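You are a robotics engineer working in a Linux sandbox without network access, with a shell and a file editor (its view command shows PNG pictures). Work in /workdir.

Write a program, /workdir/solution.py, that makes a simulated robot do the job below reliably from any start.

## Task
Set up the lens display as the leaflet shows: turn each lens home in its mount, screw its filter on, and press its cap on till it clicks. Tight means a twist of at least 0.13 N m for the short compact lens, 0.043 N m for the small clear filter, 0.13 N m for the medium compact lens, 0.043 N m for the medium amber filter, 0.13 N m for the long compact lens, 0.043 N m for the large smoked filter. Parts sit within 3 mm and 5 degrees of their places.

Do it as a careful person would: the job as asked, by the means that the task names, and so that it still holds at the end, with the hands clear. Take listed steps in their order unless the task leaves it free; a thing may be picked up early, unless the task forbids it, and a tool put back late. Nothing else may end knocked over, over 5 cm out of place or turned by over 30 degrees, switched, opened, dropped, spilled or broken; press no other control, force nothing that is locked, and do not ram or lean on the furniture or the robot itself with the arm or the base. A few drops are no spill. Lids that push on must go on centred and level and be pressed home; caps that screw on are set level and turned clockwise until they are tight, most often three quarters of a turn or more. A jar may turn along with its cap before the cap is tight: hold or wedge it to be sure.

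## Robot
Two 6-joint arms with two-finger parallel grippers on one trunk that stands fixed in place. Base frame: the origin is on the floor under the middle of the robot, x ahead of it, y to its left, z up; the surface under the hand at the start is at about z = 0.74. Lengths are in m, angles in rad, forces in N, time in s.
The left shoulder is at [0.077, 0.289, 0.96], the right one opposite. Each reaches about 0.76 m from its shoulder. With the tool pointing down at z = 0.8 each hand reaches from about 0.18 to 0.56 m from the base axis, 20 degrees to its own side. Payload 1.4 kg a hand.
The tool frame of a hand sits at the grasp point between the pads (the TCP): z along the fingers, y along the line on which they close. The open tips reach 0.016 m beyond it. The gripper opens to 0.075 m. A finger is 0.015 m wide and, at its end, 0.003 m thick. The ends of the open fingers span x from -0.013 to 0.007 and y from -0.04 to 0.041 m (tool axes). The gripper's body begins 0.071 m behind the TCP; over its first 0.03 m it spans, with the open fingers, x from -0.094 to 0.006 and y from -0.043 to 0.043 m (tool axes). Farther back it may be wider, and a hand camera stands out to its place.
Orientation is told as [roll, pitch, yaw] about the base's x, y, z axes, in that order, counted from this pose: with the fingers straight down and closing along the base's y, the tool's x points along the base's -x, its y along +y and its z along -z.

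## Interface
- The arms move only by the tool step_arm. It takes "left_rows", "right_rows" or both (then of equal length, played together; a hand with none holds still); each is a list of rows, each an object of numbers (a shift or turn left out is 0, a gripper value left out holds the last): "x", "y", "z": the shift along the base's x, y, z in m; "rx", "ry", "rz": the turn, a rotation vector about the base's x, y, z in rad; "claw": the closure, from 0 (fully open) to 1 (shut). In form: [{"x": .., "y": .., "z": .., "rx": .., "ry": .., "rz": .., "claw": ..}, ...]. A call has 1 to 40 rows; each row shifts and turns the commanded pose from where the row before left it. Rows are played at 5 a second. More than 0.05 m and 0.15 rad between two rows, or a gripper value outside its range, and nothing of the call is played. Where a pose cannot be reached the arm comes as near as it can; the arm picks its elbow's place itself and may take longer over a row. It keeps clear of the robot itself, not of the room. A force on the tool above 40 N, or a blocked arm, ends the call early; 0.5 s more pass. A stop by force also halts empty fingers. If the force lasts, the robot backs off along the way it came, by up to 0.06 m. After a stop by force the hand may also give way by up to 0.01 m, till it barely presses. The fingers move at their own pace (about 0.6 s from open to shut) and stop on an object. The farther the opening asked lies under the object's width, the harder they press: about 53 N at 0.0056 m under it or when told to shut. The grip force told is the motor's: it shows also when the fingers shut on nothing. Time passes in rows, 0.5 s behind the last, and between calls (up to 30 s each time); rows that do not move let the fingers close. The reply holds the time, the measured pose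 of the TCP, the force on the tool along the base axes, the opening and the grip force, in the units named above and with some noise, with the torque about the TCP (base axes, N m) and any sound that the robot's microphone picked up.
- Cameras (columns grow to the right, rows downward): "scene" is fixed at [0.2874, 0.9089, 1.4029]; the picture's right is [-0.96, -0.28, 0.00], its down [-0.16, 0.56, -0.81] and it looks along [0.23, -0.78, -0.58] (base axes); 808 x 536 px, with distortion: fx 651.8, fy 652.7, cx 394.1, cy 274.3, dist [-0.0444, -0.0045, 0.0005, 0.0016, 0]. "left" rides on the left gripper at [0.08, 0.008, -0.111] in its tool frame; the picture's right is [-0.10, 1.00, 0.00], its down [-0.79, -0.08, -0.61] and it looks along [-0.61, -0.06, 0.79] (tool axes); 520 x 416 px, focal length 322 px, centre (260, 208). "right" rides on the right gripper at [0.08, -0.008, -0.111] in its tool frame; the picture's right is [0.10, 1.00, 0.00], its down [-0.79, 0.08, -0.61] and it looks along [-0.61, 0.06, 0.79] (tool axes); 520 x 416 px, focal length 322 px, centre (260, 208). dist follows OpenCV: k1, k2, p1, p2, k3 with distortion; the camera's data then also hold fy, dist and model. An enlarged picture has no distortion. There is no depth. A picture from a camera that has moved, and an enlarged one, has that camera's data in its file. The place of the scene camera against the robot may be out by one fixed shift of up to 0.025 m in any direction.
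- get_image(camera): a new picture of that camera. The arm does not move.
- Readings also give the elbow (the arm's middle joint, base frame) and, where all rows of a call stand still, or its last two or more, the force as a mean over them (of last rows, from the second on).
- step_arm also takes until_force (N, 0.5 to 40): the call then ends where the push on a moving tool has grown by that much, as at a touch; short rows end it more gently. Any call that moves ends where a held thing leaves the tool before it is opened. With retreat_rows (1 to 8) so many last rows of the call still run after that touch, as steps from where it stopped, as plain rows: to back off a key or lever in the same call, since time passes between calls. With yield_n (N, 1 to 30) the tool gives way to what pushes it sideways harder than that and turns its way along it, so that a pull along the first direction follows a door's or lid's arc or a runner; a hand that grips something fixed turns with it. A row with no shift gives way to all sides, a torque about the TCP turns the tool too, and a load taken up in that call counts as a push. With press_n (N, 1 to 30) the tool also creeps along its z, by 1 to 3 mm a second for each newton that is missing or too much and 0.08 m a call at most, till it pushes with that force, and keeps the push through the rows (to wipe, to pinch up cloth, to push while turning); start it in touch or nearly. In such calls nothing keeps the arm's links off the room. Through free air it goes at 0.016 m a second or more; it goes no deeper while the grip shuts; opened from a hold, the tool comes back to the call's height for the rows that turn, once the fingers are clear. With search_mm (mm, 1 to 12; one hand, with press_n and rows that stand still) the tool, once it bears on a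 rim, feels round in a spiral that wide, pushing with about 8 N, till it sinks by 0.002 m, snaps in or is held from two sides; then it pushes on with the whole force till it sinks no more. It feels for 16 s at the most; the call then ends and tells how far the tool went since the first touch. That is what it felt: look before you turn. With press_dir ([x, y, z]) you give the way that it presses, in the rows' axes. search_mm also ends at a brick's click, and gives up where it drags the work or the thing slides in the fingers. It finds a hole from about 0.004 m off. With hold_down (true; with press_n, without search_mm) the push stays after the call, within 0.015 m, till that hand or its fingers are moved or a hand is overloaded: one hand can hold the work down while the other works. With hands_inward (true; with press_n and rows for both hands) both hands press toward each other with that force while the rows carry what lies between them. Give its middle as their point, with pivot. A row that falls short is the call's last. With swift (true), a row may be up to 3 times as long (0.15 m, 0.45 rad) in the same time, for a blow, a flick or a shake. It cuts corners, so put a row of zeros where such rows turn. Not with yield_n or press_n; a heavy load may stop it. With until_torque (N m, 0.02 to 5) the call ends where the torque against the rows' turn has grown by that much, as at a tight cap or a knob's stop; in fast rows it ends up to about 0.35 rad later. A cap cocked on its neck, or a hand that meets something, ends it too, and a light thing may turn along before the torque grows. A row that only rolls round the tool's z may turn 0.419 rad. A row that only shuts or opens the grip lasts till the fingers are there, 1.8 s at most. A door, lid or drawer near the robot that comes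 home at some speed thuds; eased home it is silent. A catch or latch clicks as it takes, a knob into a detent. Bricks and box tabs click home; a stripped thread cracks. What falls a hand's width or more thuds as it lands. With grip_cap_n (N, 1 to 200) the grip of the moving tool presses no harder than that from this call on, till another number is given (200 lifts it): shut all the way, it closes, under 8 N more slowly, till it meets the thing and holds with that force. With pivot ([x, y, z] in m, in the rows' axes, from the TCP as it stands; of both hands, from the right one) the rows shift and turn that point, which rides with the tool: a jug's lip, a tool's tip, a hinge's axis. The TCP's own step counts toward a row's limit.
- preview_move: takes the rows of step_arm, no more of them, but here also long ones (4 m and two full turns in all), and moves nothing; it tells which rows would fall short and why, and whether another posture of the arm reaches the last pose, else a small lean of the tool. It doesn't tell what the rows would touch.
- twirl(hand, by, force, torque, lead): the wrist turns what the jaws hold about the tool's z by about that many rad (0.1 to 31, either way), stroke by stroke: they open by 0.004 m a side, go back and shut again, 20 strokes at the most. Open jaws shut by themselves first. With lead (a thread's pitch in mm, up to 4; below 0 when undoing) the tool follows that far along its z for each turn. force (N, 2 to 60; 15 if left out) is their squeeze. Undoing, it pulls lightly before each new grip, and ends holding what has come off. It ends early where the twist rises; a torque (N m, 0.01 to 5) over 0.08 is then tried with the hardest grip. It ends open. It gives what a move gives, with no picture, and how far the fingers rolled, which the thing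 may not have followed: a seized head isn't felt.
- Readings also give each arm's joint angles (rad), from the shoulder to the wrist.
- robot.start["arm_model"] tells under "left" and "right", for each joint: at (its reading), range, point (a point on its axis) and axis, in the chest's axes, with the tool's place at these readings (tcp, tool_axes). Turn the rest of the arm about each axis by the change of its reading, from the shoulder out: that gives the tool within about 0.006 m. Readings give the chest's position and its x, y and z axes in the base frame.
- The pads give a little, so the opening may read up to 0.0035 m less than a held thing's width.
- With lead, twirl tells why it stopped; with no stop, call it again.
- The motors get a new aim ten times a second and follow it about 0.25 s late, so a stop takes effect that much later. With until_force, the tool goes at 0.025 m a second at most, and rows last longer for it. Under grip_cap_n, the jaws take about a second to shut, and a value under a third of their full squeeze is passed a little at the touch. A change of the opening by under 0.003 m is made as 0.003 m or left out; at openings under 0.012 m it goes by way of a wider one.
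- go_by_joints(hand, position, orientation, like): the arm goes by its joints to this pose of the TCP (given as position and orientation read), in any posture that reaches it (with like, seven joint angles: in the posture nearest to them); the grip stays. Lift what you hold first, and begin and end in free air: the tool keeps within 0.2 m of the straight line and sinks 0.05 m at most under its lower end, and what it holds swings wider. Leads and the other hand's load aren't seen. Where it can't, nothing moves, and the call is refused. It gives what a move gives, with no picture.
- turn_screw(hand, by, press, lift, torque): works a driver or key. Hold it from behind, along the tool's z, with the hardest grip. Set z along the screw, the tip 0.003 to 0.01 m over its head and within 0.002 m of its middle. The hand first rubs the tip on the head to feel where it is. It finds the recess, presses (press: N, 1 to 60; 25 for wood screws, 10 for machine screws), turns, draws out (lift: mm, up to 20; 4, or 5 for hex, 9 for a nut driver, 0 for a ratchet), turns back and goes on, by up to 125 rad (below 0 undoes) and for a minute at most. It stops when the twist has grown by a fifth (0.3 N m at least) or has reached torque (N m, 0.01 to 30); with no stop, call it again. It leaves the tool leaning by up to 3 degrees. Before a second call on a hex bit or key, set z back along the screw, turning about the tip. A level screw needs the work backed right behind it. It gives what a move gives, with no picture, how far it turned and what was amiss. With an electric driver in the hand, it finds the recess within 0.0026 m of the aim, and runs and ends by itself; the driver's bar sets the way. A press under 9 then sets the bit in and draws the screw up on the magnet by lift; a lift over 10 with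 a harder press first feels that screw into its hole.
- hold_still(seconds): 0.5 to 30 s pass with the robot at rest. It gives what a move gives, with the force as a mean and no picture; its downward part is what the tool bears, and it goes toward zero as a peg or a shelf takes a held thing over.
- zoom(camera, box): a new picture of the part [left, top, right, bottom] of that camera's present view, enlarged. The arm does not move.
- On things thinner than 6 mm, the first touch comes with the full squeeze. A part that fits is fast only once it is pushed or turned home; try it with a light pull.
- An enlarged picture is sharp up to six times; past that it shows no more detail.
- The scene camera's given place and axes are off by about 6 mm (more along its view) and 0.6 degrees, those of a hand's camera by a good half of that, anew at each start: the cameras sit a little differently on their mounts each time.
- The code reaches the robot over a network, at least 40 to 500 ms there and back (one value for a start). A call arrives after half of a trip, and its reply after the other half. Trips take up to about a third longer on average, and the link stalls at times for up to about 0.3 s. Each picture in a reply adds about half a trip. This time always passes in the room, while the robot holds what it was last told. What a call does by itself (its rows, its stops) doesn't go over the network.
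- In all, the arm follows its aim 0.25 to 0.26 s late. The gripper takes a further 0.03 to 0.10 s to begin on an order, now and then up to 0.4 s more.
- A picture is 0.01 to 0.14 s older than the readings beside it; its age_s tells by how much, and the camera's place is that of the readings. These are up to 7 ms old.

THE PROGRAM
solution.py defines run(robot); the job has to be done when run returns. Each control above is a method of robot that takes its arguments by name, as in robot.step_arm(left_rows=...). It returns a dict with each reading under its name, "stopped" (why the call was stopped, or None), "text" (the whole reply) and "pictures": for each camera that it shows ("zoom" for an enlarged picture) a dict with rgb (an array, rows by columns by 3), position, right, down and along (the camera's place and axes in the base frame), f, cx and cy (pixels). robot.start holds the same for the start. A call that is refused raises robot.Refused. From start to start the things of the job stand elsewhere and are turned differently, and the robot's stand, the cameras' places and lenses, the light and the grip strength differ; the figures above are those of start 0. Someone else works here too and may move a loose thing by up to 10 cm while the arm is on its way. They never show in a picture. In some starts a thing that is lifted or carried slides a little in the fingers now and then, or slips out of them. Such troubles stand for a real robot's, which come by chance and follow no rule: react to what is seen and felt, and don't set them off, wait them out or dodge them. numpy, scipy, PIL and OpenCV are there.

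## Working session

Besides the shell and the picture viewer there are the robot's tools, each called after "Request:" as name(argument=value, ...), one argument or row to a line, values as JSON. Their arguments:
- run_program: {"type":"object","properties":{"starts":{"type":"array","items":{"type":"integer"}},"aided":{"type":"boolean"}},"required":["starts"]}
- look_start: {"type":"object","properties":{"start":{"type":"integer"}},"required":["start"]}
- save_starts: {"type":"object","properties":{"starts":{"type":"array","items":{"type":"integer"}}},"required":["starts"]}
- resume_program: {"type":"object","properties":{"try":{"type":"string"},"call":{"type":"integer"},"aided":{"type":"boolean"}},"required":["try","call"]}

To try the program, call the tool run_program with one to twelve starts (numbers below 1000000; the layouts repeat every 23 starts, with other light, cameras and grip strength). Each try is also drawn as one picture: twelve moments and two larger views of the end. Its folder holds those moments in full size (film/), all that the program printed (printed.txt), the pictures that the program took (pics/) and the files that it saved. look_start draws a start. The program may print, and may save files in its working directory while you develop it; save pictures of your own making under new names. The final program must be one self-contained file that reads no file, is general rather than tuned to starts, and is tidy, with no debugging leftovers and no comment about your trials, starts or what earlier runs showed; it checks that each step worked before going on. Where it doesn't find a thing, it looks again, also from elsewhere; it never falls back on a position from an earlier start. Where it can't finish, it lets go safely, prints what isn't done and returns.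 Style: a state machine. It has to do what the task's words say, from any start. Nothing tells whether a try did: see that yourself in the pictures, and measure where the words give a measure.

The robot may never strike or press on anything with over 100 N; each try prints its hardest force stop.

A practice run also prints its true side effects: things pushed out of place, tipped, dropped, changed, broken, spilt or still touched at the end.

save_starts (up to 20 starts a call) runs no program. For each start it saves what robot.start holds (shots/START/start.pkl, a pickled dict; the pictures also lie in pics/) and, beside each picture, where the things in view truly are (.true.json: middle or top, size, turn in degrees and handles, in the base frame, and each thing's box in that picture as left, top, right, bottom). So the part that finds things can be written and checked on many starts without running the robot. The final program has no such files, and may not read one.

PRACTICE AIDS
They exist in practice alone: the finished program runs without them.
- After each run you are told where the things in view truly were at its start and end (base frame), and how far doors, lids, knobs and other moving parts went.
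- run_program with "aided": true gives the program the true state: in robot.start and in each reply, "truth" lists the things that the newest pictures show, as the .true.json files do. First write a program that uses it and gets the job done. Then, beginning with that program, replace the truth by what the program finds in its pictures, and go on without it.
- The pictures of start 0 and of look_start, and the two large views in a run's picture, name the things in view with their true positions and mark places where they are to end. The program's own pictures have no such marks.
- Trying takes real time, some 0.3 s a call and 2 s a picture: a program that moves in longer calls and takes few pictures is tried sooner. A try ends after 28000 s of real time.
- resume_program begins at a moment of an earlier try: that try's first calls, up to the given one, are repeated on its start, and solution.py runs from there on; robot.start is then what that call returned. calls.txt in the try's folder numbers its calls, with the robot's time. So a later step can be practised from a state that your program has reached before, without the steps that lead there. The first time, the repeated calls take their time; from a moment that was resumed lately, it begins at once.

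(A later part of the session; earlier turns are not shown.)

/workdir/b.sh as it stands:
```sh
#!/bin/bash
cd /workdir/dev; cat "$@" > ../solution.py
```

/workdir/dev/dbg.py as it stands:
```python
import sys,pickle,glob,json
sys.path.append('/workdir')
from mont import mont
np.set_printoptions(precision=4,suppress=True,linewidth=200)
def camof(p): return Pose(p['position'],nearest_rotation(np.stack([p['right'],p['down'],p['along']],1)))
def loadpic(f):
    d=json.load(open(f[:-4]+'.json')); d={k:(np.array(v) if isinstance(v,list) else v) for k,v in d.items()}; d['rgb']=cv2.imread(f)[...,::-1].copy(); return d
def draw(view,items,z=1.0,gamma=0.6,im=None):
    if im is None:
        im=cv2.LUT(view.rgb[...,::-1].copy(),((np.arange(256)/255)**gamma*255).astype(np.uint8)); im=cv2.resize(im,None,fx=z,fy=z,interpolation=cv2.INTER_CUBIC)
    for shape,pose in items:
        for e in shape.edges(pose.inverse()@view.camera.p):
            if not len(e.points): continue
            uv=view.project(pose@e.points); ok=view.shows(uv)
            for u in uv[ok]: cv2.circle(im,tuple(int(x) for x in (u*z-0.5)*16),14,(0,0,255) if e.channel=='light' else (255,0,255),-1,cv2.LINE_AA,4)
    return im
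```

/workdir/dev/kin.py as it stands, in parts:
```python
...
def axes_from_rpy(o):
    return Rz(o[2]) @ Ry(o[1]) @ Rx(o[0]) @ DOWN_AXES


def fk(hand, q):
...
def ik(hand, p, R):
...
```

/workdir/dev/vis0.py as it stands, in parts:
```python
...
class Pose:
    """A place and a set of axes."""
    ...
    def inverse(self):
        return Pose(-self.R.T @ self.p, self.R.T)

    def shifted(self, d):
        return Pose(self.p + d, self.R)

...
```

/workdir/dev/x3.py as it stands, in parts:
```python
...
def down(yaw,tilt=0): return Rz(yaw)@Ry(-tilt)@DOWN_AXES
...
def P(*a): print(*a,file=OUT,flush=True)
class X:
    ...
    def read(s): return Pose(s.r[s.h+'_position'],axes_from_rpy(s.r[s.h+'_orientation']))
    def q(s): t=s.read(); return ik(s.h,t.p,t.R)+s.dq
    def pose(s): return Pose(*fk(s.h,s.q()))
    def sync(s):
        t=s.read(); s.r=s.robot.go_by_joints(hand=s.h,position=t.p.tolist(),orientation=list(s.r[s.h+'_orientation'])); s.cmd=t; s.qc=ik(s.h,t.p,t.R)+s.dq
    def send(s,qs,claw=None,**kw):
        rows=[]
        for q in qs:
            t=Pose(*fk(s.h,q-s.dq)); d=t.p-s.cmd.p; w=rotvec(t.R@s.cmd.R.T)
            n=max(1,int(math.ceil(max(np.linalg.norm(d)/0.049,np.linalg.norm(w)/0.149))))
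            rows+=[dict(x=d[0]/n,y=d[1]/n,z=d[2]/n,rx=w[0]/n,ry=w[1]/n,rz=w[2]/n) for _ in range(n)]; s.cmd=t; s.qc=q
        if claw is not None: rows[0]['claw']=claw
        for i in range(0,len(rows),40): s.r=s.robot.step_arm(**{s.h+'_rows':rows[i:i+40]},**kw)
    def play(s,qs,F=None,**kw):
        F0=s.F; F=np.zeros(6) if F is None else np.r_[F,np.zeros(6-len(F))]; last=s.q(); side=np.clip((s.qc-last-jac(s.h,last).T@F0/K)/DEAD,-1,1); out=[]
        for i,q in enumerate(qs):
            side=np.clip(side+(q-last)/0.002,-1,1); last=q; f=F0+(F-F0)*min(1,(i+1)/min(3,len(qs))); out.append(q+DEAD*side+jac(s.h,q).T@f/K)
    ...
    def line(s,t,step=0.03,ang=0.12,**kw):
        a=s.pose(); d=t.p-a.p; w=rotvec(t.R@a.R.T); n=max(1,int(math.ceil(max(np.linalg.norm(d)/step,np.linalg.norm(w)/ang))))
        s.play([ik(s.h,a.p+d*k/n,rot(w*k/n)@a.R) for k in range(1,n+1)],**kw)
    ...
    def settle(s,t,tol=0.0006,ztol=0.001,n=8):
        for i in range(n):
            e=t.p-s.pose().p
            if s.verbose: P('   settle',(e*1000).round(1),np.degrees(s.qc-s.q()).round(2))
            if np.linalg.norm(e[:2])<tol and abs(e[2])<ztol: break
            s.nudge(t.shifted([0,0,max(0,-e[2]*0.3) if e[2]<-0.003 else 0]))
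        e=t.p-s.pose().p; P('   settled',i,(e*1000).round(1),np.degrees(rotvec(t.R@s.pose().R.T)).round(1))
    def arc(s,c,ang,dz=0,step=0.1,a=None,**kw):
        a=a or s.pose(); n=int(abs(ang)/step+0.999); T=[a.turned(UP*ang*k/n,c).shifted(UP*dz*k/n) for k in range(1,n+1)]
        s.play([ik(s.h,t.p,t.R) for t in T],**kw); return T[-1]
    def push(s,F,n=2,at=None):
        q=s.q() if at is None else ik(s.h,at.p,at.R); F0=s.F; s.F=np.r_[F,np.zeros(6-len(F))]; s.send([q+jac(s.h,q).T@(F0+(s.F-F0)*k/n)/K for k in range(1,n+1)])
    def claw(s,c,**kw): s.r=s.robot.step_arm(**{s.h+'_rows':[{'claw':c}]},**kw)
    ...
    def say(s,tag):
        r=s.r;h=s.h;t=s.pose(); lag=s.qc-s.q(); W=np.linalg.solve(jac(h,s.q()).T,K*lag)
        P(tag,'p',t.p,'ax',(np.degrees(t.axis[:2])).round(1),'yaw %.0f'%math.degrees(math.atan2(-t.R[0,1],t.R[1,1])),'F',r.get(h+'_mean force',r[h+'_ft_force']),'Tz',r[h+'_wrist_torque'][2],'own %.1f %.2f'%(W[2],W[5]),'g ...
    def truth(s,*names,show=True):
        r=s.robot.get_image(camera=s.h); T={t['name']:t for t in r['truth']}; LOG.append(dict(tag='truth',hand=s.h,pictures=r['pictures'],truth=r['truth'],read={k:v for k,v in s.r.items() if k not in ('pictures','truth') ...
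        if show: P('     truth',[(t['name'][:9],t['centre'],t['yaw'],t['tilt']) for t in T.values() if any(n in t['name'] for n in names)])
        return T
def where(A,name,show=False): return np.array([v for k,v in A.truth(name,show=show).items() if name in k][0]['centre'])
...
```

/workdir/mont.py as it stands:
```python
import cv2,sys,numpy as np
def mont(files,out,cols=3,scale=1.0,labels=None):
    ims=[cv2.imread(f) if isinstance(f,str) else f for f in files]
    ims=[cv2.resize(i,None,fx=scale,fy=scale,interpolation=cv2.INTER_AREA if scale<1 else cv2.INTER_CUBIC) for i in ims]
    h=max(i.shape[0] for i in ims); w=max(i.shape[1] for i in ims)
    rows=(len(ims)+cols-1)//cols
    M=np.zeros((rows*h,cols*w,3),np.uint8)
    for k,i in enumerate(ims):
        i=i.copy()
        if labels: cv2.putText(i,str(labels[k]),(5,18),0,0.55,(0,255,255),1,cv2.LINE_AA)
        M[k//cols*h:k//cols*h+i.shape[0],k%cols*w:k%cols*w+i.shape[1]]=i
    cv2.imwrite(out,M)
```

```bash
cd /workdir; cut -c1-190 runs/017*/out.txt
```

```text
   settled 4 [-0.1 -0.9  0.1] [-0.2 -0.2 -0.3]
grip p [0.5109 0.2311 0.7743] ax [-0.7  0.2] yaw 0 F [-1.08, 0.09, -0.07] Tz -0.02 own 0.2 -0.04 gap 0.0493  
     truth [('short com', [0.514, 0.229, 0.76], 151.0, 0)]
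   settled 3 [ 0.1 -0.5  0.3] [-0.  -0.2 -0.2]
   settled 5 [-0.   0.1  0.8] [ 0.   0.1 -0.1]
press p [0.2853 0.0822 0.7922] ax [0.4 0. ] yaw 29 F [-0.3, 0.7, 4.1] Tz 0.0 own -4.0 -0.05 gap 0.0493  
     truth [('short com', [0.289, 0.082, 0.778], 180.0, 0)]
turned p [0.2846 0.0836 0.7913] ax [-0.3 -0.3] yaw -43 F [0.1, -0.2, 2.4] Tz 0.38 own -4.7 -0.51 gap 0.0496  
     truth [('short com', [0.289, 0.082, 0.778], 118.0, 0)]
   settled 6 [ 0.3  0.4 -0.8] [-0.1 -0.2  0.1]
grip p [ 0.4845 -0.2485  0.7735] ax [-0.3  0. ] yaw 17 F [-0.15, 0.11, 0.07] Tz -0.01 own 1.4 0.06 gap 0.0409  
     truth [('small cle', [0.484, -0.247, 0.759], -85.0, 0)]
   settled 5 [ 0.1  0.  -0.1] [ 0.  -0.   0.1]
   settled 4 [-0.2  0.   0.5] [-0.2  0.   0.2]
seated p [0.2862 0.0855 0.8216] ax [-0.1  0.4] yaw 137 F [0.0, -1.3, 3.3] Tz 0.0 own -3.7 0.05 gap 0.0409  
     truth [('small cle', [0.289, 0.083, 0.802], 34.0, 0)]
   settled 4 [0.4 0.1 0.3] [-0.  -0.   0.2]
off [1, 0] [ 0.6 -0.1  3.2] [0.6 0.6 1.4] [0.2 0.4 0.3] [ 0.3  0.3 -0.5] []
     truth [('small cle', [0.289, 0.083, 0.802], 32.0, 0)]
   settled 5 [0.2 0.1 0.2] [ 0.  -0.1 -0.3]
off [0, 1] [-0.2  0.9  3.3] [-0.1  1.1  1.5] [-1.1  1.3  0.4] [-1.4  0.9 -0.6] []
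     truth [('small cle', [0.289, 0.083, 0.802], 30.0, 0)]
   settled 1 [0.  0.2 0.5] [-0.3  0.1  0.3]
off [1.5, 0] [ 1.5 -0.2  3. ] [1.1 0.1 0.7] [-0.   0.6  0.4] [ 0.1  0.4 -0.6] []
     truth [('small cle', [0.289, 0.083, 0.802], 30.0, 0)]
   settled 6 [0.1 0.4 0.2] [ 0.  -0.1 -0. ]
off [0, -1.5] [-0.1 -1.9  3.3] [1.3 0.  2.3] [0.1 0.1 0.5] [ 0.4 -0.3 -0.5] []
     truth [('small cle', [0.289, 0.083, 0.802], 29.0, 0)]
   settled 5 [ 0.3 -0.1  0.5] [-0.1 -0.1 -0.1]
off [-2, 0] [-2.3  0.1  3. ] [-1.5  1.4  0.8] [-1.6  1.1  0.2] [-2.4  0.9 -0.5] []
     truth [('small cle', [0.292, 0.079, 0.802], 16.0, 8)]
   settled 7 [-0.2 -1.3  0.1] [-0.2 -0.1 -0.2]
off [0, 2] [0.2 3.3 3.4] [-0.4  3.7  1.2] [-0.9  3.6 -0. ] [-2.7  3.6 -0.1] []
     truth [('small cle', [0.291, 0.082, 0.803], 14.0, 1)]
   settled 4 [-0.2  0.3  0.8] [ 0. -0. -0.]
off [2.5, 0] [ 2.7 -0.3  2.7] [3.2 0.8 0.8] [2.2 1.1 0.3] [ 1.3  1.5 -0.6] []
     truth [('small cle', [0.295, 0.08, 0.803], 14.0, 4)]
   settled 7 [0.3 0.2 0.3] [-0.   0.   0.2]
off [0, -3] [-0.3 -3.2  3.2] [-0.5 -2.1  1.2] [-1.  -1.9  0.7] [-0.9 -2.3 -0.1] []
     truth [('small cle', [0.293, 0.076, 0.803], 14.0, 2)]
   settled 7 [0.6 2.6 0.4] [ 0.5 -0.2  0.1]
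off [4, 0] [ 3.4 -2.6  3.1] [ 4.1 -0.9  1. ] [ 2.9 -0.1  0.6] [ 2.2 -0.1 -0.4] []
     truth [('small cle', [0.296, 0.078, 0.803], 14.0, 2)]
   settled 3 [-0.1 -0.3 -0.2] [-0.4  0.1  0.2]
seated p [0.2853 0.0868 0.8221] ax [-0.2  0.9] yaw 138 F [0.0, -0.5, 3.7] Tz -0.02 own -2.3 -0.12 gap 0.0399  
turn p [0.288  0.0874 0.8217] ax [1.3 1.4] yaw 108 F [1.3, 0.0, 1.7] Tz 0.01 own -0.7 -0.79 gap 0.0399  
turn p [0.2899 0.0863 0.8214] ax [1.7 0.9] yaw 79 F [-0.8, -1.1, 2.7] Tz 0.06 own -1.6 -0.43 gap 0.0399  
turn p [0.2905 0.0843 0.8219] ax [2.3 0. ] yaw 49 F [1.3, 0.6, 3.8] Tz 0.04 own -3.0 -0.18 gap 0.0399  
turn p [0.2942 0.085  0.8214] ax [ 3.  -0.2] yaw 19 F [3.3, 2.8, 4.6] Tz 0.03 own -3.4 -0.32 gap 0.0399  
turn p [0.292  0.0832 0.8206] ax [ 2.3 -1.3] yaw -11 F [0.8, -0.4, 3.1] Tz 0.06 own -3.8 -0.58 gap 0.0399  
     truth [('short com', [0.289, 0.083, 0.778], 118.0, 0), ('small cle', [0.285, 0.083, 0.802], -135.0, 7)]
   settled 4 [ 0.1 -0.2  0.3] [-0.1 -0.3 -0.3]
regrip p [0.2861 0.0895 0.8226] ax [-0.2  1.5] yaw 138 F [-0.14, -0.26, -0.08] Tz 0.0 own 1.3 0.15 gap 0.0407  
turn p [0.2873 0.0883 0.8215] ax [0.6 1.6] yaw 108 F [-1.4, -2.5, 1.9] Tz 0.06 own -1.4 -0.55 gap 0.0405  
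turn p [0.2901 0.0887 0.8216] ax [1.6 1.6] yaw 79 F [0.7, 0.2, 3.0] Tz 0.04 own -2.0 -0.27 gap 0.0405  
turn p [0.2922 0.0873 0.8217] ax [2.5 0.8] yaw 49 F [2.0, 3.0, 3.2] Tz 0.0 own -3.2 -0.11 gap 0.0405  
turn p [0.2938 0.0854 0.8211] ax [ 3.2 -0.1] yaw 19 F [3.4, 2.5, 4.3] Tz 0.02 own -2.9 -0.27 gap 0.0405  
turn p [0.2924 0.0834 0.8204] ax [ 2.8 -1. ] yaw -11 F [2.9, 1.4, 3.2] Tz 0.02 own -2.5 -0.40 gap 0.0405  
     truth [('short com', [0.289, 0.083, 0.778], 118.0, 0), ('small cle', [0.289, 0.083, 0.802], 73.0, 0)]
   settled 2 [0.8 0.4 0.1] [-0.2 -0.2 -0.1]
regrip p [0.2861 0.0873 0.8238] ax [0.  1.2] yaw 138 F [-0.16, 0.29, -0.11] Tz 0.0 own 1.9 0.11 gap 0.0405  
turn p [0.2873 0.0882 0.8226] ax [0.9 1.5] yaw 108 F [-0.7, -0.8, 2.3] Tz 0.03 own -1.9 -0.47 gap 0.0405  
turn p [0.2899 0.0882 0.8222] ax [1.9 1.5] yaw 79 F [0.0, -1.5, 1.5] Tz 0.03 own -1.0 -0.42 gap 0.0405  
turn p [0.2923 0.0874 0.8225] ax [2.5 0.8] yaw 48 F [1.5, 2.0, 3.9] Tz 0.01 own -3.3 -0.12 gap 0.0405  
turn p [0.2922 0.0863 0.8222] ax [ 3.  -0.1] yaw 18 F [1.9, 1.7, 3.3] Tz 0.04 own -2.2 -0.18 gap 0.0405  
turn p [0.2921 0.0839 0.8214] ax [ 2.4 -1. ] yaw -11 F [1.4, 0.9, 2.6] Tz 0.0 own -2.2 -0.36 gap 0.0405  
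     truth [('short com', [0.289, 0.083, 0.778], 118.0, 0), ('small cle', [0.289, 0.083, 0.802], -76.0, 0)]
   settled 4 [-0.1 -0.  -0.9] [-0.  -0.  -0.1]
regrip p [0.2867 0.0889 0.8258] ax [-0.3  1.4] yaw 138 F [-0.42, -0.38, 0.01] Tz 0.03 own -0.4 -0.24 gap 0.0  
turn p [0.285  0.0856 0.8215] ax [-0.2  0.9] yaw 108 F [-1.1, -2.4, -0.2] Tz 0.01 own -1.1 -0.43 gap 0.0  
turn p [0.2868 0.0842 0.8215] ax [0.9 0.8] yaw 79 F [-0.9, -2.3, 0.6] Tz -0.01 own 0.3 -0.43 gap 0.0  
turn p [0.2884 0.0832 0.822 ] ax [1.8 0.1] yaw 49 F [1.5, 3.1, 2.6] Tz 0.03 own -1.0 -0.10 gap 0.0  
turn p [0.2882 0.0807 0.8213] ax [ 1.7 -0.9] yaw 19 F [0.0, -0.2, 1.4] Tz 0.02 own -2.2 -0.35 gap 0.0  
turn p [0.286  0.0795 0.8213] ax [ 1.4 -2. ] yaw -11 F [1.0, 1.3, 1.0] Tz 0.04 own -2.3 -0.46 gap 0.0  
     truth [('short com', [0.289, 0.083, 0.778], 118.0, 0), ('small cle', [0.289, 0.083, 0.802], -96.0, 0)]
   settled 7 [-0.8  1.1 -0.3] [ 0.2  0.3 -0.4]
regrip p [0.2778 0.0907 0.822 ] ax [-1.2  1.6] yaw 139 F [0.7, -1.23, 2.72] Tz 0.02 own -3.8 0.11 gap 0.0  
turn p [0.2807 0.0907 0.8216] ax [-0.2  1.4] yaw 109 F [-0.8, -1.2, 1.7] Tz -0.01 own -2.3 -0.41 gap 0.0  
turn p [0.2839 0.0909 0.8218] ax [0.9 1.2] yaw 79 F [-0.2, -1.6, 3.1] Tz 0.0 own -1.2 -0.37 gap 0.0  
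turn p [0.2867 0.0903 0.8216] ax [1.6 0.4] yaw 49 F [0.7, 1.4, 2.4] Tz 0.0 own -3.7 -0.09 gap 0.0  
turn p [0.2895 0.0889 0.8212] ax [ 1.8 -0.2] yaw 19 F [-1.2, -1.8, 2.0] Tz 0.05 own -4.1 -0.37 gap 0.0  
turn p [0.2902 0.0855 0.8209] ax [ 1.7 -1.1] yaw -10 F [-0.2, 1.7, 2.3] Tz 0.02 own -3.6 -0.53 gap 0.0  
     truth [('short com', [0.289, 0.083, 0.778], 118.0, 0), ('small cle', [0.289, 0.083, 0.802], 10.0, 0)]
   settled 7 [-1.   1.2 -0.7] [0.2 0.2 0.1]
regrip p [0.278  0.092  0.8223] ax [-2.3  2.1] yaw 138 F [1.14, -2.39, 1.52] Tz 0.03 own -2.8 -0.02 gap 0.0  
turn p [0.2815 0.0916 0.822 ] ax [-0.8  2.1] yaw 108 F [-0.8, -2.5, 1.3] Tz 0.05 own -3.6 -0.13 gap 0.0  
turn p [0.2846 0.0915 0.8217] ax [0.6 2.2] yaw 78 F [-1.3, -2.6, 2.2] Tz 0.0 own -2.2 -0.23 gap 0.0  
turn p [0.2881 0.0902 0.8219] ax [1.7 1.8] yaw 48 F [-0.1, -0.8, 0.9] Tz 0.02 own -2.9 -0.12 gap 0.0  
turn p [0.2904 0.0883 0.8214] ax [2.6 0.7] yaw 19 F [-0.6, -0.1, 2.9] Tz 0.03 own -3.2 -0.28 gap 0.0  
turn p [0.2906 0.0855 0.8214] ax [ 2.6 -0.9] yaw -11 F [1.4, 1.4, 2.8] Tz 0.03 own -4.6 -0.69 gap 0.0  
     truth [('short com', [0.289, 0.083, 0.778], 118.0, 0), ('small cle', [0.289, 0.083, 0.802], 136.0, 0)]
   settled 5 [-0.1 -0.8 -0.7] [ 0.1 -0.  -0.4]
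regrip p [0.2849 0.0879 0.8236] ax [-0.5  1. ] yaw 138 F [-0.16, -0.12, -0.29] Tz 0.02 own 1.3 0.16 gap 0.0405  
```

```bash
cd /workdir; python3 -c "
import pickle,glob
L=pickle.load(open(glob.glob('runs/017*')[0]+'/log.pkl','rb'))
print([[(t['centre'][:2],t['yaw']) for t in l['truth'] if 'rail' in t['name']] for l in L][:9])
"; ls -l --time-style=full-iso runs/017*/pics | awk '{print $7,$9}' | grep png | cut -c1-8,19- | tr '\n' ' '; echo; ls -ld --time-style=full-iso runs/012*/* runs/011*/log.pkl| awk '{print $7,$9}'| cut -c1-8,19-; head -12 runs/017*/calls.txt; nproc
```

```text
[[([0.382, 0.076], 2.0)], [([0.382, 0.076], 2.0)], [([0.382, 0.076], 2.0)], [([0.382, 0.076], 2.0)], [([0.382, 0.076], 2.0)], [([0.382, 0.076], 2.0)], [([0.382, 0.077], 2.0)], [([0.382, 0.077], 2.0)], [([0.382, 0.077], 2.0)]]
00:00:00 000_left.png 00:00:00 000_right.png 00:00:00 000_scene.png 00:00:00 012_left.png 00:00:00 020_left.png 00:00:00 030_left.png 00:00:00 032_left.png 00:00:00 050_right.png 00:00:00 061_right.png 00:00:00 069_right.png 00:00:00 081_right.png 00:00:00 094_right.png 00:00:00 102_right.png 00:00:00 116_right.png 00:00:00 129_right.png 00:00:00 145_right.png 00:00:00 156_right.png 00:00:00 172_right.png 00:00:00 187_right.png 00:00:00 202_right.png 00:00:00 219_right.png 00:00:00 234_right.png 00:00:00 250_right.png 00:00:00 271_right.png 00:00:00 292_right.png 
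20:16:40 runs/011_start11/log.pkl
20:17:21 runs/011_start13/log.pkl
00:00:00 runs/012_start0/calls.txt
20:20:26 runs/012_start0/film
00:00:00 runs/012_start0/film.png
20:20:21 runs/012_start0/log.pkl
20:20:21 runs/012_start0/pics
20:20:00 runs/012_start0/printed.txt
20:20:00 runs/012_start0/solution.py
00:00:00 runs/012_start3/calls.txt
20:20:23 runs/012_start3/film
00:00:00 runs/012_start3/film.png
20:20:18 runs/012_start3/log.pkl
20:20:18 runs/012_start3/pics
20:20:01 runs/012_start3/printed.txt
20:20:00 runs/012_start3/solution.py
00:00:00 runs/012_start5/calls.txt
20:20:23 runs/012_start5/film
00:00:00 runs/012_start5/film.png
20:20:19 runs/012_start5/log.pkl
20:20:19 runs/012_start5/pics
20:20:00 runs/012_start5/printed.txt
20:20:00 runs/012_start5/solution.py
1 0.9 s go_by_joints
2 1.8 s go_by_joints
3 4.3 s step_arm
4 5.8 s step_arm
5 7.4 s step_arm
6 8.3 s step_arm
7 9.4 s step_arm
8 10.3 s step_arm
9 13.4 s step_arm
10 13.6 s get_image
11 16.2 s step_arm
12 20.4 s step_arm
2
```

View /workdir/runs/017_start0/film.png

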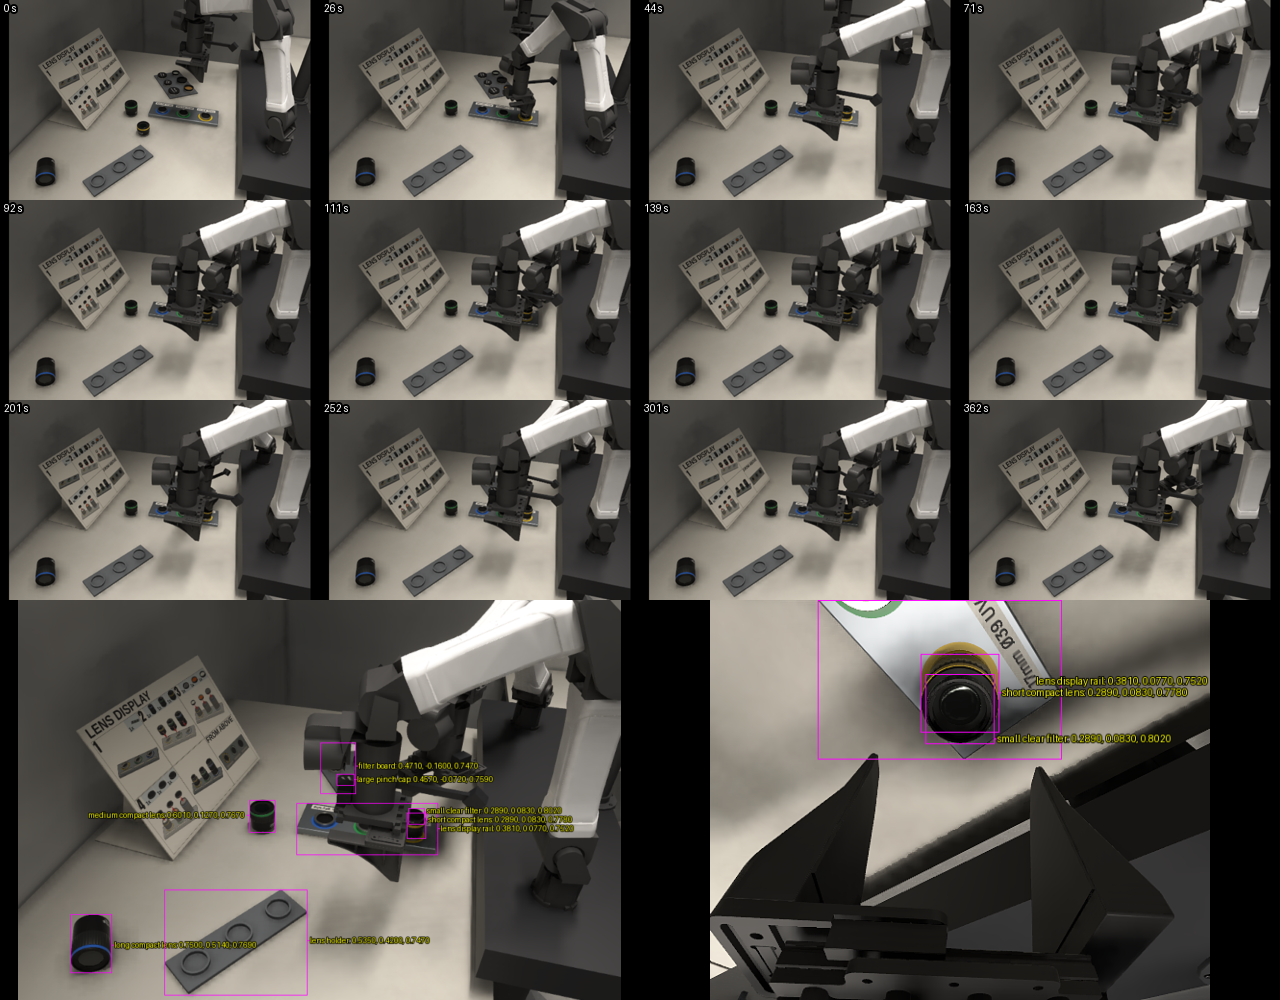

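```bash
cd /workdir/dev; cat > a17.py <<'EOF'
exec(open('kin.py').read()+open('vis0.py').read()+open('dbg.py').read())
DQ0={'left':[-0.19,-0.48,0.75,-0.51,-0.68,-3.92],'right':[-0.08,0,0.57,-0.36,0.23,0.23]}
for run in ('015','017'):
  L=pickle.load(open(glob.glob('../runs/'+run+'*')[0]+'/log.pkl','rb'))
  for l in L[:14]:
    h=l['hand']; r=l['read']; q=ik(h,np.array(r[h+'_position']),axes_from_rpy(r[h+'_orientation'])); T=Pose(*fk(h,q+np.radians(DQ0[h])))
    for t in l['truth']:
        if ('short' if h=='left' else 'small clear') in t['name']: print(run,h,np.degrees(q).round(0),T.p,t['centre'],(T.inverse()@t['centre'])*1000)
EOF
python3 a17.py
```

```text
015 left [ 8. 64. 53. 63. 91. 12.] [0.5115 0.2307 0.7761] [0.513, 0.229, 0.76] [-1.5995 -1.7184 16.1322]
015 left [ 8. 63. 36. 82. 91. 12.] [0.5148 0.2288 0.8649] [0.516, 0.229, 0.848] [-1.3026  0.1008 16.8865]
015 left [ 37.  24. 114.  42.  91.  69.] [0.2862 0.0802 0.8173] [0.29, 0.081, 0.801] [-3.7666 -1.2095 16.3255]
015 left [ 37.  25. 115.  41.  91.  69.] [0.2855 0.0808 0.8111] [0.289, 0.081, 0.795] [-3.2253 -1.6034 16.0632]
015 left [ 37.  25. 116.  40.  91.  69.] [0.2852 0.0812 0.8063] [0.289, 0.082, 0.79] [-3.697  -1.1862 16.298 ]
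015 left [ 37.  26. 116.  39.  91.  69.] [0.2853 0.0807 0.8017] [0.289, 0.081, 0.785] [-3.3709 -1.6172 16.7335]
015 left [ 37.  26. 116.  38.  91.  69.] [0.2854 0.0808 0.8   ] [0.289, 0.081, 0.784] [-3.2333 -1.5919 15.944 ]
015 left [ 37.  27. 116.  38.  91.  69.] [0.2854 0.0821 0.794 ] [0.289, 0.082, 0.778] [-3.0581 -2.0998 15.9915]
015 left [ 44.  32. 109.  40.  91.   5.] [0.2855 0.0823 0.7933] [0.289, 0.082, 0.778] [-2.8558  2.0218 15.2661]
015 right [  8.  56.  70.  54.  90. -10.] [ 0.4839 -0.2486  0.7704] [0.485, -0.248, 0.759] [-1.316   0.2988 11.3628]
015 right [  8.  50.  60.  70.  90. -10.] [ 0.484  -0.2492  0.8578] [0.484, -0.248, 0.845] [-0.4746  1.1957 12.8014]
015 right [ 65.  47.  71.  62.  89. -73.] [0.2868 0.0828 0.8346] [0.288, 0.081, 0.818] [ 2.2354  0.4464 16.5677]
015 right [ 65.  47.  72.  61.  89. -73.] [0.2881 0.0834 0.8291] [0.289, 0.082, 0.812] [ 1.737   0.3216 17.0798]
015 right [ 65.  48.  72.  60.  89. -73.] [0.2878 0.0834 0.8238] [0.289, 0.082, 0.807] [ 1.9376  0.2233 16.7897]
017 left [ 8. 65. 53. 64. 91. 12.] [0.5109 0.2311 0.7743] [0.514, 0.229, 0.76] [-3.2508 -2.1461 14.206 ]
017 left [ 37.  25. 116.  39.  91.  69.] [0.2848 0.0824 0.8059] [0.289, 0.082, 0.791] [-3.5119 -2.3798 14.8862]
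017 left [ 37.  27. 117.  36.  91.  69.] [0.2853 0.0822 0.7922] [0.289, 0.082, 0.778] [-3.0389 -1.9119 14.2017]
017 left [ 44.  32. 110.  39.  90.   4.] [0.2846 0.0836 0.7913] [0.289, 0.082, 0.778] [-4.3153  1.9574 13.3295]
017 right [ 8. 56. 69. 55. 90. -9.] [ 0.4845 -0.2485  0.7735] [0.484, -0.247, 0.759] [-0.0196  1.596  14.4616]
017 right [ 64.  48.  72.  60.  90. -73.] [0.2898 0.0827 0.8256] [0.292, 0.08, 0.806] [ 3.4446  0.5413 19.6028]
017 right [ 65.  48.  73.  59.  90. -73.] [0.2862 0.0855 0.8216] [0.289, 0.083, 0.802] [ 3.8468  0.0681 19.5809]
017 right [ 65.  48.  73.  59.  89. -73.] [0.2865 0.0858 0.8211] [0.289, 0.083, 0.802] [ 3.9229  0.5085 19.0541]
017 right [ 65.  48.  72.  59.  89. -73.] [0.2848 0.0864 0.821 ] [0.289, 0.083, 0.802] [ 5.6147 -0.2786 18.9285]
017 right [ 65.  48.  73.  58.  89. -73.] [0.2863 0.0859 0.821 ] [0.289, 0.083, 0.802] [ 4.1918  0.4768 18.9361]
017 right [ 65.  47.  73.  58.  89. -73.] [0.2866 0.0852 0.8211] [0.289, 0.083, 0.802] [ 3.4965  0.1968 19.0489]
017 right [ 65.  48.  73.  58.  89. -73.] [0.2838 0.0864 0.8211] [0.292, 0.079, 0.802] [11.2196  0.1202 18.9772]
017 right [ 65.  48.  72.  59.  89. -73.] [0.2836 0.0891 0.8215] [0.291, 0.082, 0.803] [10.6277  0.2787 18.3012]
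017 right [ 65.  48.  73.  58.  89. -73.] [0.2875 0.087  0.821 ] [0.295, 0.08, 0.803] [10.448   0.3268 17.8661]
```

```bash
cd /workdir; sed -n 66,72p runs/017*/calls.txt; cat > dev/e15.py <<'EOF'
class Timed:
    def __init__(s,r): s.r=r; s.start=r.start; s.t={}
    def __getattr__(s,n):
        def f(**k):
            t=time.time(); r=getattr(s.r,n)(**k); a=s.t.setdefault(n,[0,0]); a[0]+=1; a[1]+=time.time()-t; return r
        return f
def run(robot):
    robot=Timed(robot); robot.start=robot.hold_still(seconds=0.5)
    R=X(robot,'right',DQ0['right']); R.sync(); R.say('start')
    c=np.array([0.2888,0.0826,0.802]); Rr=down(2.4); d=R.pose().inverse()@where(R,'small clear',True); g=Pose(c-Rr@d,Rr)
    R.settle(g.shifted([0,0,0.003]),0.0005); R.line(g.shifted([0,0,-0.002]),step=0.002); R.push([0,0,-3]); R.say('seated'); R.truth('small clear')
    g0=R.pose(); c=g0@d; g0=Pose([*(c[:2]+[-0.001,0.001]),0.8175],Rr); tight=0
    for k in range(9):
        a=R.pose()
        for i in range(4):
            a=R.arc(c,-0.65,F=[0,0,-3],a=a,step=0.13); R.say('turn')
            if R.r['right_wrist_torque'][2]>0.11: tight+=1; break
        R.truth('small clear','short'); R.push([0,0,0]); R.claw(0.25); R.line(R.pose().shifted([0,0,0.01])); R.arc(c,0.65*(i+1),step=0.14); R.settle(g0,0.001)
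        if tight>3: break
        R.claw(1,grip_cap_n=[12,20,30,200][tight]); R.say('regrip')
    R.claw(0); R.line(R.pose().shifted([0,0,0.06])); P(robot.t)
EOF
./b.sh kin.py vis0.py x3.py e15.py
```

```text
66 88.8 s step_arm
67 89.1 s get_image
68 90.3 s step_arm
69 91.9 s step_arm
70 93.0 s step_arm
71 94.0 s step_arm
72 94.9 s step_arm
```

Request:
resume_program(
  try="017_start0",
  call=58,
  aided=true,
)

```text
start 0: the program crashed; ended at 170 s after 52 calls; force stops 0; side effects: none; picture: runs/018_start0/film.png
truly, at the start (base frame, m): lens display rail middle [0.382, 0.076, 0.752], turned 2.0 degrees; short compact lens middle [0.513, 0.229, 0.76], turned 151.0 degrees; small clear filter middle [0.485, -0.248, 0.759], turned -85.0 degrees; small pinch cap middle [0.503, -0.138, 0.759], turned -80.0 degrees; medium compact lens middle [0.601, 0.127, 0.767], turned -83.0 degrees; medium amber filter middle [0.393, -0.117, 0.759], turned -65.0 degrees; medium pinch cap middle [0.549, -0.203, 0.759], turned -66.0 degrees; long compact lens middle [0.75, 0.514, 0.769], turned -56.0 degrees; large smoked filter middle [0.439, -0.182, 0.759], turned -45.0 degrees; large pinch cap middle [0.457, -0.072, 0.759], turned -52.0 degrees; filter board middle [0.471, -0.16, 0.747], turned -55.0 degrees; lens holder middle [0.535, 0.42, 0.747], turned -122.0 degrees
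truly, at the end (base frame, m): lens display rail middle [0.382, 0.077, 0.752], turned 2.0 degrees; short compact lens middle [0.289, 0.082, 0.778], turned 119.0 degrees; small clear filter middle [0.289, 0.082, 0.802], turned -114.0 degrees; small pinch cap middle [0.503, -0.138, 0.759], turned -80.0 degrees; medium compact lens middle [0.601, 0.127, 0.767], turned -83.0 degrees; medium amber filter middle [0.393, -0.117, 0.759], turned -65.0 degrees; medium pinch cap middle [0.549, -0.203, 0.759], turned -66.0 degrees; long compact lens middle [0.75, 0.514, 0.769], turned -56.0 degrees; large smoked filter middle [0.439, -0.182, 0.759], turned -45.0 degrees; large pinch cap middle [0.457, -0.072, 0.759], turned -52.0 degrees; lens holder middle [0.535, 0.42, 0.747], turned -122.0 degrees
Traceback (most recent call last):
  File "solution.py", line 409, in run
    a=R.arc(c,-0.65,F=[0,0,-3],a=a,step=0.13); R.say('turn')
  File "solution.py", line 372, in arc
    s.play([ik(s.h,t.p,t.R) for t in T],**kw); return T[-1]
    ~~~~~~^^^^^^^^^^^^^^^^^^^^^^^^^^^^^^^^^^^
  File "solution.py", line 348, in play
    side=np.clip(side+(q-last)/0.002,-1,1); last=q; f=F0+(F-F0)*min(1,(i+1)/min(3,len(qs))); out.append(q+DEAD*side+jac(s.h,q).T@f/K)
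                       ~^~~~~
TypeError: unsupported operand type(s) for -: 'NoneType' and 'float'
```

```bash
cd /workdir; cut -c1-190 runs/018*/out.txt
```

```text
start p [0.2874 0.0851 0.8225] ax [0.2 0.4] yaw 137 F [-0.1, 0.6, 0.1] Tz 0.03 own -0.1 0.05 gap 0.0409  
     truth [('small cle', [0.289, 0.083, 0.802], 34.0, 0)]
   settled 7 [0.4 0.4 1. ] [ 0.1 -0.2  0. ]
seated p [0.2867 0.085  0.822 ] ax [-0.1  0.1] yaw 138 F [0.1, -0.9, 2.9] Tz -0.03 own -2.9 -0.02 gap 0.0409  
     truth [('small cle', [0.289, 0.083, 0.802], 33.0, 0)]
turn p [0.2889 0.0843 0.8217] ax [ 0.2 -0.3] yaw 100 F [0.3, -2.6, 1.8] Tz 0.02 own -3.0 -0.24 gap 0.0409  
turn p [0.2898 0.0842 0.8216] ax [ 0.2 -0. ] yaw 64 F [-1.1, -1.8, 2.4] Tz 0.01 own -1.7 -0.21 gap 0.0409  
turn p [0.2911 0.0837 0.8215] ax [ 0.  -0.2] yaw 26 F [1.3, 0.9, 3.7] Tz 0.05 own -5.0 -0.60 gap 0.0409  
turn p [0.2912 0.0824 0.8209] ax [0.3 0.1] yaw -11 F [2.6, 1.1, 3.5] Tz 0.03 own -2.4 -0.35 gap 0.0409  
     truth [('short com', [0.289, 0.082, 0.778], 118.0, 0), ('small cle', [0.289, 0.082, 0.802], -115.0, 0)]
   settled 1 [-0.4 -0.2 -0.6] [-0.   0.2 -0.4]
regrip p [0.2872 0.0844 0.816 ] ax [ 0.1 -0. ] yaw 138 F [0.12, -0.12, 0.34] Tz -0.03 own -1.4 0.13 gap 0.0487  
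turn p [0.287  0.0942 0.8145] ax [0.4 1.8] yaw 102 F [-1.3, -0.5, 2.1] Tz 0.03 own -1.4 -0.48 gap 0.0462  
turn p [0.2996 0.1042 0.8137] ax [2.5 4.5] yaw 64 F [-0.4, 0.2, 1.3] Tz -0.05 own -0.5 -0.17 gap 0.0269 stopped in row 5 (right hand): the held thing left the tool; the commanded pose is now
turn p [0.3032 0.1098 0.8127] ax [6.3 2.9] yaw 28 F [0.7, 2.8, 0.5] Tz 0.0 own -7.0 -0.46 gap 0.0  
turn p [0.3019 0.1068 0.8127] ax [ 6.4 -1.5] yaw -10 F [0.4, 0.7, -0.5] Tz 0.0 own -19.9 -1.95 gap 0.0  
     truth [('short com', [0.289, 0.082, 0.778], 119.0, 0), ('small cle', [0.289, 0.082, 0.802], -114.0, 0)]
   settled 7 [ 106.1  -60.2 -276.3] [-111.   -28.4   50. ]
regrip p [0.1838 0.1445 1.0947] ax [21.6 49.7] yaw 68 F [-0.16, -0.48, 0.02] Tz 0.01 own 1656.6 178.99 gap 0.0  
turn p [0.1953 0.137  1.113 ] ax [33.3 39.7] yaw 57 F [-0.7, -1.0, -1.0] Tz -0.01 own -30.9 -35.10 gap 0.0  ['right hand out of reach, approached as far as the arm can: row 3 (row 3: joint 4
turn p [0.2027 0.1393 1.1142] ax [35.5 37.9] yaw 54 F [0.4, -1.2, 0.3] Tz -0.01 own -86.2 -116.35 gap 0.0  ['right hand out of reach, approached as far as the arm can: row 1 (row 1: joint 4 
```

```bash
cd /workdir; grep -h "left the tool" runs/018*/out.txt | cut -c100-600; python3 - <<'EOF'
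s=open('dev/x3.py').read()
s=s.replace("""        for i in range(0,len(rows),40): s.r=s.robot.step_arm(**{s.h+'_rows':rows[i:i+40]},**kw)
""","""        for i in range(0,len(rows),40):
            s.r=s.robot.step_arm(**{s.h+'_rows':rows[i:i+40]},**kw)
            if s.r['stopped']: s.cmd=s.read(); s.qc=s.q(); s.F=np.zeros(6); break
""")
open('dev/x3.py','w').write(s)
s=open('dev/e15.py').read().replace('0.8175','0.8205')
open('dev/e15.py','w').write(s)
EOF
./b.sh kin.py vis0.py x3.py e15.py
```

```text
0269 stopped in row 5 (right hand): the held thing left the tool; the commanded pose is now the measured one ['stopped in row 5 (right hand): the held thing left the tool; the commanded pose is now the measured one']
```

Request:
resume_program(
  try="017_start0",
  call=58,
  aided=true,
)

```text
start 0: the program ran to its end; ended at 294 s after 140 calls; force stops 0; side effects: none; picture: runs/019_start0/film.png
truly, at the start (base frame, m): lens display rail middle [0.382, 0.076, 0.752], turned 2.0 degrees; short compact lens middle [0.513, 0.229, 0.76], turned 151.0 degrees; small clear filter middle [0.485, -0.248, 0.759], turned -85.0 degrees; small pinch cap middle [0.503, -0.138, 0.759], turned -80.0 degrees; medium compact lens middle [0.601, 0.127, 0.767], turned -83.0 degrees; medium amber filter middle [0.393, -0.117, 0.759], turned -65.0 degrees; medium pinch cap middle [0.549, -0.203, 0.759], turned -66.0 degrees; long compact lens middle [0.75, 0.514, 0.769], turned -56.0 degrees; large smoked filter middle [0.439, -0.182, 0.759], turned -45.0 degrees; large pinch cap middle [0.457, -0.072, 0.759], turned -52.0 degrees; filter board middle [0.471, -0.16, 0.747], turned -55.0 degrees; lens holder middle [0.535, 0.42, 0.747], turned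 -122.0 degrees
truly, at the end (base frame, m): lens display rail middle [0.382, 0.077, 0.752], turned 2.0 degrees; short compact lens middle [0.289, 0.082, 0.778], turned 118.0 degrees; small clear filter middle [0.289, 0.082, 0.801], turned 19.0 degrees; medium compact lens middle [0.601, 0.127, 0.767], turned -83.0 degrees; long compact lens middle [0.75, 0.514, 0.769], turned -56.0 degrees; large pinch cap middle [0.457, -0.072, 0.759], turned -52.0 degrees; lens holder middle [0.535, 0.42, 0.747], turned -122.0 degrees; filter board middle [0.471, -0.16, 0.747], turned -55.0 degrees
```

```bash
cd /workdir; cut -c1-250 runs/019*/out.txt
```

```text
start p [0.2874 0.0851 0.8225] ax [0.2 0.4] yaw 137 F [-0.1, 0.6, 0.1] Tz 0.03 own -0.1 0.05 gap 0.0409  
     truth [('small cle', [0.289, 0.083, 0.802], 34.0, 0)]
   settled 7 [-0.3 -0.6 -0.4] [-0.1  0.1  0. ]
seated p [0.2869 0.0849 0.8231] ax [-0.1  0.1] yaw 137 F [0.1, -0.5, 2.7] Tz 0.0 own -3.1 0.02 gap 0.0407  
     truth [('small cle', [0.289, 0.083, 0.803], 32.0, 1)]
turn p [0.2891 0.0846 0.8224] ax [ 0.4 -0.1] yaw 101 F [-0.5, -1.4, 2.9] Tz 0.01 own -2.0 -0.45 gap 0.0407  
turn p [0.2902 0.0845 0.8222] ax [ 0.4 -0.1] yaw 64 F [0.2, -1.1, 1.8] Tz 0.03 own -1.6 -0.22 gap 0.0407  
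turn p [0.2915 0.0836 0.8221] ax [0.3 0.1] yaw 26 F [1.4, 2.4, 4.3] Tz 0.05 own -2.4 -0.23 gap 0.0407  
turn p [0.2915 0.0822 0.821 ] ax [0.1 0.1] yaw -12 F [2.1, 2.5, 3.0] Tz 0.03 own -1.9 -0.29 gap 0.0407  
     truth [('short com', [0.289, 0.082, 0.778], 118.0, 0), ('small cle', [0.289, 0.082, 0.802], -116.0, 0)]
   settled 2 [-0.1  0.6  0.6] [-0.4  0.  -0.1]
regrip p [0.2884 0.0842 0.8201] ax [0.2 0.6] yaw 138 F [-0.35, -0.49, 0.25] Tz 0.03 own -1.0 -0.09 gap 0.0409  
turn p [0.2891 0.084  0.8194] ax [0.5 0.6] yaw 101 F [0.4, -1.3, 3.0] Tz 0.07 own -1.2 -0.67 gap 0.0409  
turn p [0.2903 0.0841 0.8195] ax [0.8 0.2] yaw 64 F [0.3, 0.0, 2.2] Tz -0.01 own -1.8 -0.18 gap 0.0409  
turn p [0.2913 0.0832 0.8189] ax [ 0.9 -0.2] yaw 26 F [1.7, 2.3, 3.7] Tz 0.01 own -2.2 -0.18 gap 0.0409  
turn p [0.2911 0.0826 0.8185] ax [ 0.7 -0.4] yaw -11 F [1.5, 1.4, 2.9] Tz 0.05 own -2.1 -0.30 gap 0.0409  
     truth [('short com', [0.289, 0.082, 0.778], 118.0, 0), ('small cle', [0.289, 0.082, 0.802], 96.0, 0)]
   settled 6 [0.3 0.2 0.2] [ 0.  -0.2  0.2]
regrip p [0.287  0.0845 0.8206] ax [-0.   0.2] yaw 137 F [0.28, -0.13, 0.46] Tz 0.05 own -1.3 -0.11 gap 0.0407  
turn p [0.2885 0.0838 0.8198] ax [0.2 0.1] yaw 100 F [0.9, -1.4, 1.4] Tz 0.0 own -1.0 -0.64 gap 0.0407  
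turn p [0.2897 0.0836 0.8195] ax [0.3 0. ] yaw 63 F [-0.4, -1.5, 2.7] Tz 0.05 own -0.3 -0.16 gap 0.0407  
turn p [0.2909 0.0834 0.8196] ax [ 0.3 -0.2] yaw 26 F [1.8, 0.9, 3.2] Tz 0.03 own -3.4 -0.36 gap 0.0407  
turn p [0.2908 0.0823 0.8189] ax [ 0.3 -0.2] yaw -11 F [1.8, 2.1, 3.5] Tz 0.02 own -2.5 -0.43 gap 0.0407  
     truth [('short com', [0.289, 0.082, 0.778], 118.0, 0), ('small cle', [0.289, 0.082, 0.802], -53.0, 0)]
   settled 5 [ 0.1 -0.9 -0.2] [-0.1  0.1 -0.4]
regrip p [0.2873 0.0848 0.8215] ax [0.1 0.3] yaw 138 F [-0.22, -0.55, -0.24] Tz -0.02 own 1.2 0.08 gap 0.0407  
turn p [0.2893 0.0838 0.8201] ax [0.2 0. ] yaw 101 F [-1.9, -2.9, 2.0] Tz 0.07 own -1.6 -0.53 gap 0.0407  
turn p [0.2899 0.0836 0.8197] ax [ 0.2 -0.2] yaw 63 F [-1.5, -2.9, 1.2] Tz 0.04 own -2.1 -0.13 gap 0.0407  
turn p [0.2913 0.0834 0.8201] ax [ 0.5 -0.2] yaw 26 F [1.1, 1.7, 2.6] Tz 0.03 own -2.8 -0.30 gap 0.0407  
turn p [0.2912 0.0822 0.8189] ax [ 0.2 -0.2] yaw -11 F [1.3, 0.5, 1.3] Tz 0.03 own -2.0 -0.39 gap 0.0407  
     truth [('short com', [0.289, 0.082, 0.778], 118.0, 0), ('small cle', [0.289, 0.082, 0.801], 159.0, 0)]
   settled 2 [-0.6 -0.3  0.2] [-0.1  0.1  0.1]
regrip p [0.2874 0.085  0.82  ] ax [0.  0.4] yaw 137 F [-0.06, -0.46, -0.03] Tz -0.01 own -0.1 -0.29 gap 0.0409  
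turn p [0.2892 0.0852 0.8193] ax [0.3 0.4] yaw 100 F [0.4, 0.5, 4.2] Tz 0.03 own -1.9 -0.43 gap 0.0409  
turn p [0.2906 0.0845 0.8185] ax [0.4 0.1] yaw 63 F [-0.3, -1.5, 2.2] Tz 0.02 own -2.0 -0.15 gap 0.0409  
turn p [0.292  0.0837 0.8189] ax [ 0.6 -0.2] yaw 26 F [2.0, 2.3, 3.3] Tz 0.04 own -3.5 -0.36 gap 0.0409  
turn p [0.2902 0.0825 0.8181] ax [0.5 0.1] yaw -10 F [1.1, 2.3, 3.1] Tz 0.22 own -1.3 -0.31 gap 0.0409  
     truth [('short com', [0.289, 0.082, 0.778], 118.0, 0), ('small cle', [0.289, 0.082, 0.801], 19.0, 0)]
   settled 2 [-0.  -1.  -0.7] [-0.3 -0.1  0.2]
regrip p [0.2863 0.0859 0.8227] ax [-0.1  0.5] yaw 137 F [0.34, 0.36, -0.34] Tz 0.02 own 1.5 0.20 gap 0.0405  
turn p [0.2876 0.0925 0.8211] ax [0.3 1.4] yaw 101 F [-2.1, -1.3, 2.1] Tz 0.04 own -2.9 -0.16 gap 0.0389  
turn p [0.3024 0.1077 0.8193] ax [3.  5.6] yaw 63 F [1.5, 0.3, -0.7] Tz 0.0 own -0.0 -0.00 gap 0.0 stopped in row 5 (right hand): the held thing left the tool; the commanded pose is now the measured one ['stopped in row 5 (right hand): the held thing
turn p [0.304  0.1022 0.8179] ax [2.9 4.2] yaw 26 F [2.1, 2.9, 1.0] Tz 0.02 own -1.4 -0.44 gap 0.0  
turn p [0.3064 0.0983 0.817 ] ax [2.9 4.1] yaw -12 F [2.8, 3.5, 0.3] Tz 0.03 own 2.2 -0.05 gap 0.0  
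     truth [('short com', [0.289, 0.082, 0.778], 118.0, 0), ('small cle', [0.289, 0.082, 0.801], 19.0, 0)]
   settled 7 [ 3.9  7.6 -1.6] [ 1.9 -0.5  0.3]
regrip p [0.2853 0.0784 0.821 ] ax [-0.2 -1.4] yaw 137 F [-6.54, -9.17, 6.46] Tz -0.01 own -3.5 -1.28 gap 0.0206  
turn p [0.2748 0.0736 0.8208] ax [-1.6 -3.1] yaw 102 F [-1.5, 0.1, 3.5] Tz 0.26 own -0.4 -1.18 gap 0.0055  
     truth [('short com', [0.289, 0.083, 0.778], 118.0, 0), ('small cle', [0.289, 0.083, 0.801], 19.0, 0)]
   settled 7 [ 1.2 -4.  -0.7] [-0.7  0.4 -0.4]
regrip p [0.2851 0.0871 0.8217] ax [-0.   0.4] yaw 138 F [0.14, -0.25, -0.06] Tz 0.01 own 5.3 -1.14 gap 0.0401  
turn p [0.2861 0.0957 0.8208] ax [1.1 1.8] yaw 102 F [-1.9, 0.7, 2.8] Tz 0.09 own 0.8 -0.99 gap 0.0361  
turn p [0.2954 0.1065 0.819 ] ax [2.1 4.3] yaw 79 F [-1.7, 0.3, 1.2] Tz -0.04 own -0.0 -0.00 gap 0.0 stopped in row 4 (right hand): the held thing left the tool; the commanded pose is now the measured one ['stopped in row 4 (right hand): the held thi
turn p [0.3026 0.1032 0.8175] ax [2.7 4. ] yaw 26 F [1.3, 3.6, 0.8] Tz 0.02 own -0.8 -0.30 gap 0.0  
turn p [0.3048 0.0996 0.8166] ax [3.  3.4] yaw -12 F [1.8, 2.7, 0.9] Tz 0.03 own -0.1 -0.51 gap 0.0  
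     truth [('short com', [0.289, 0.082, 0.778], 118.0, 0), ('small cle', [0.289, 0.082, 0.801], 21.0, 0)]
   settled 5 [-0.6  0.7  0.9] [0.1 0.1 0. ]
regrip p [0.2882 0.0835 0.8194] ax [ 0.3 -0.1] yaw 138 F [0.28, 1.01, 0.09] Tz -0.03 own 1.4 0.10 gap 0.0403  
turn p [0.2873 0.0896 0.818 ] ax [0.4 0.7] yaw 104 F [-1.8, -2.2, 2.9] Tz 0.47 own -1.1 -1.05 gap 0.0401  
     truth [('short com', [0.289, 0.082, 0.778], 118.0, 0), ('small cle', [0.289, 0.082, 0.801], 19.0, 0)]
   settled 2 [-0.6  0.   1. ] [-0.1  0.1 -0.1]
regrip p [0.2884 0.0841 0.8196] ax [0.3 0.1] yaw 137 F [-0.72, -0.55, 1.17] Tz 0.07 own -2.8 0.05 gap 0.0401  
{'hold_still': [1, 1.1308863162994385], 'go_by_joints': [1, 0.9754836559295654], 'get_image': [11, 8.582923650741577], 'step_arm': [127, 181.8429412841797]}
```

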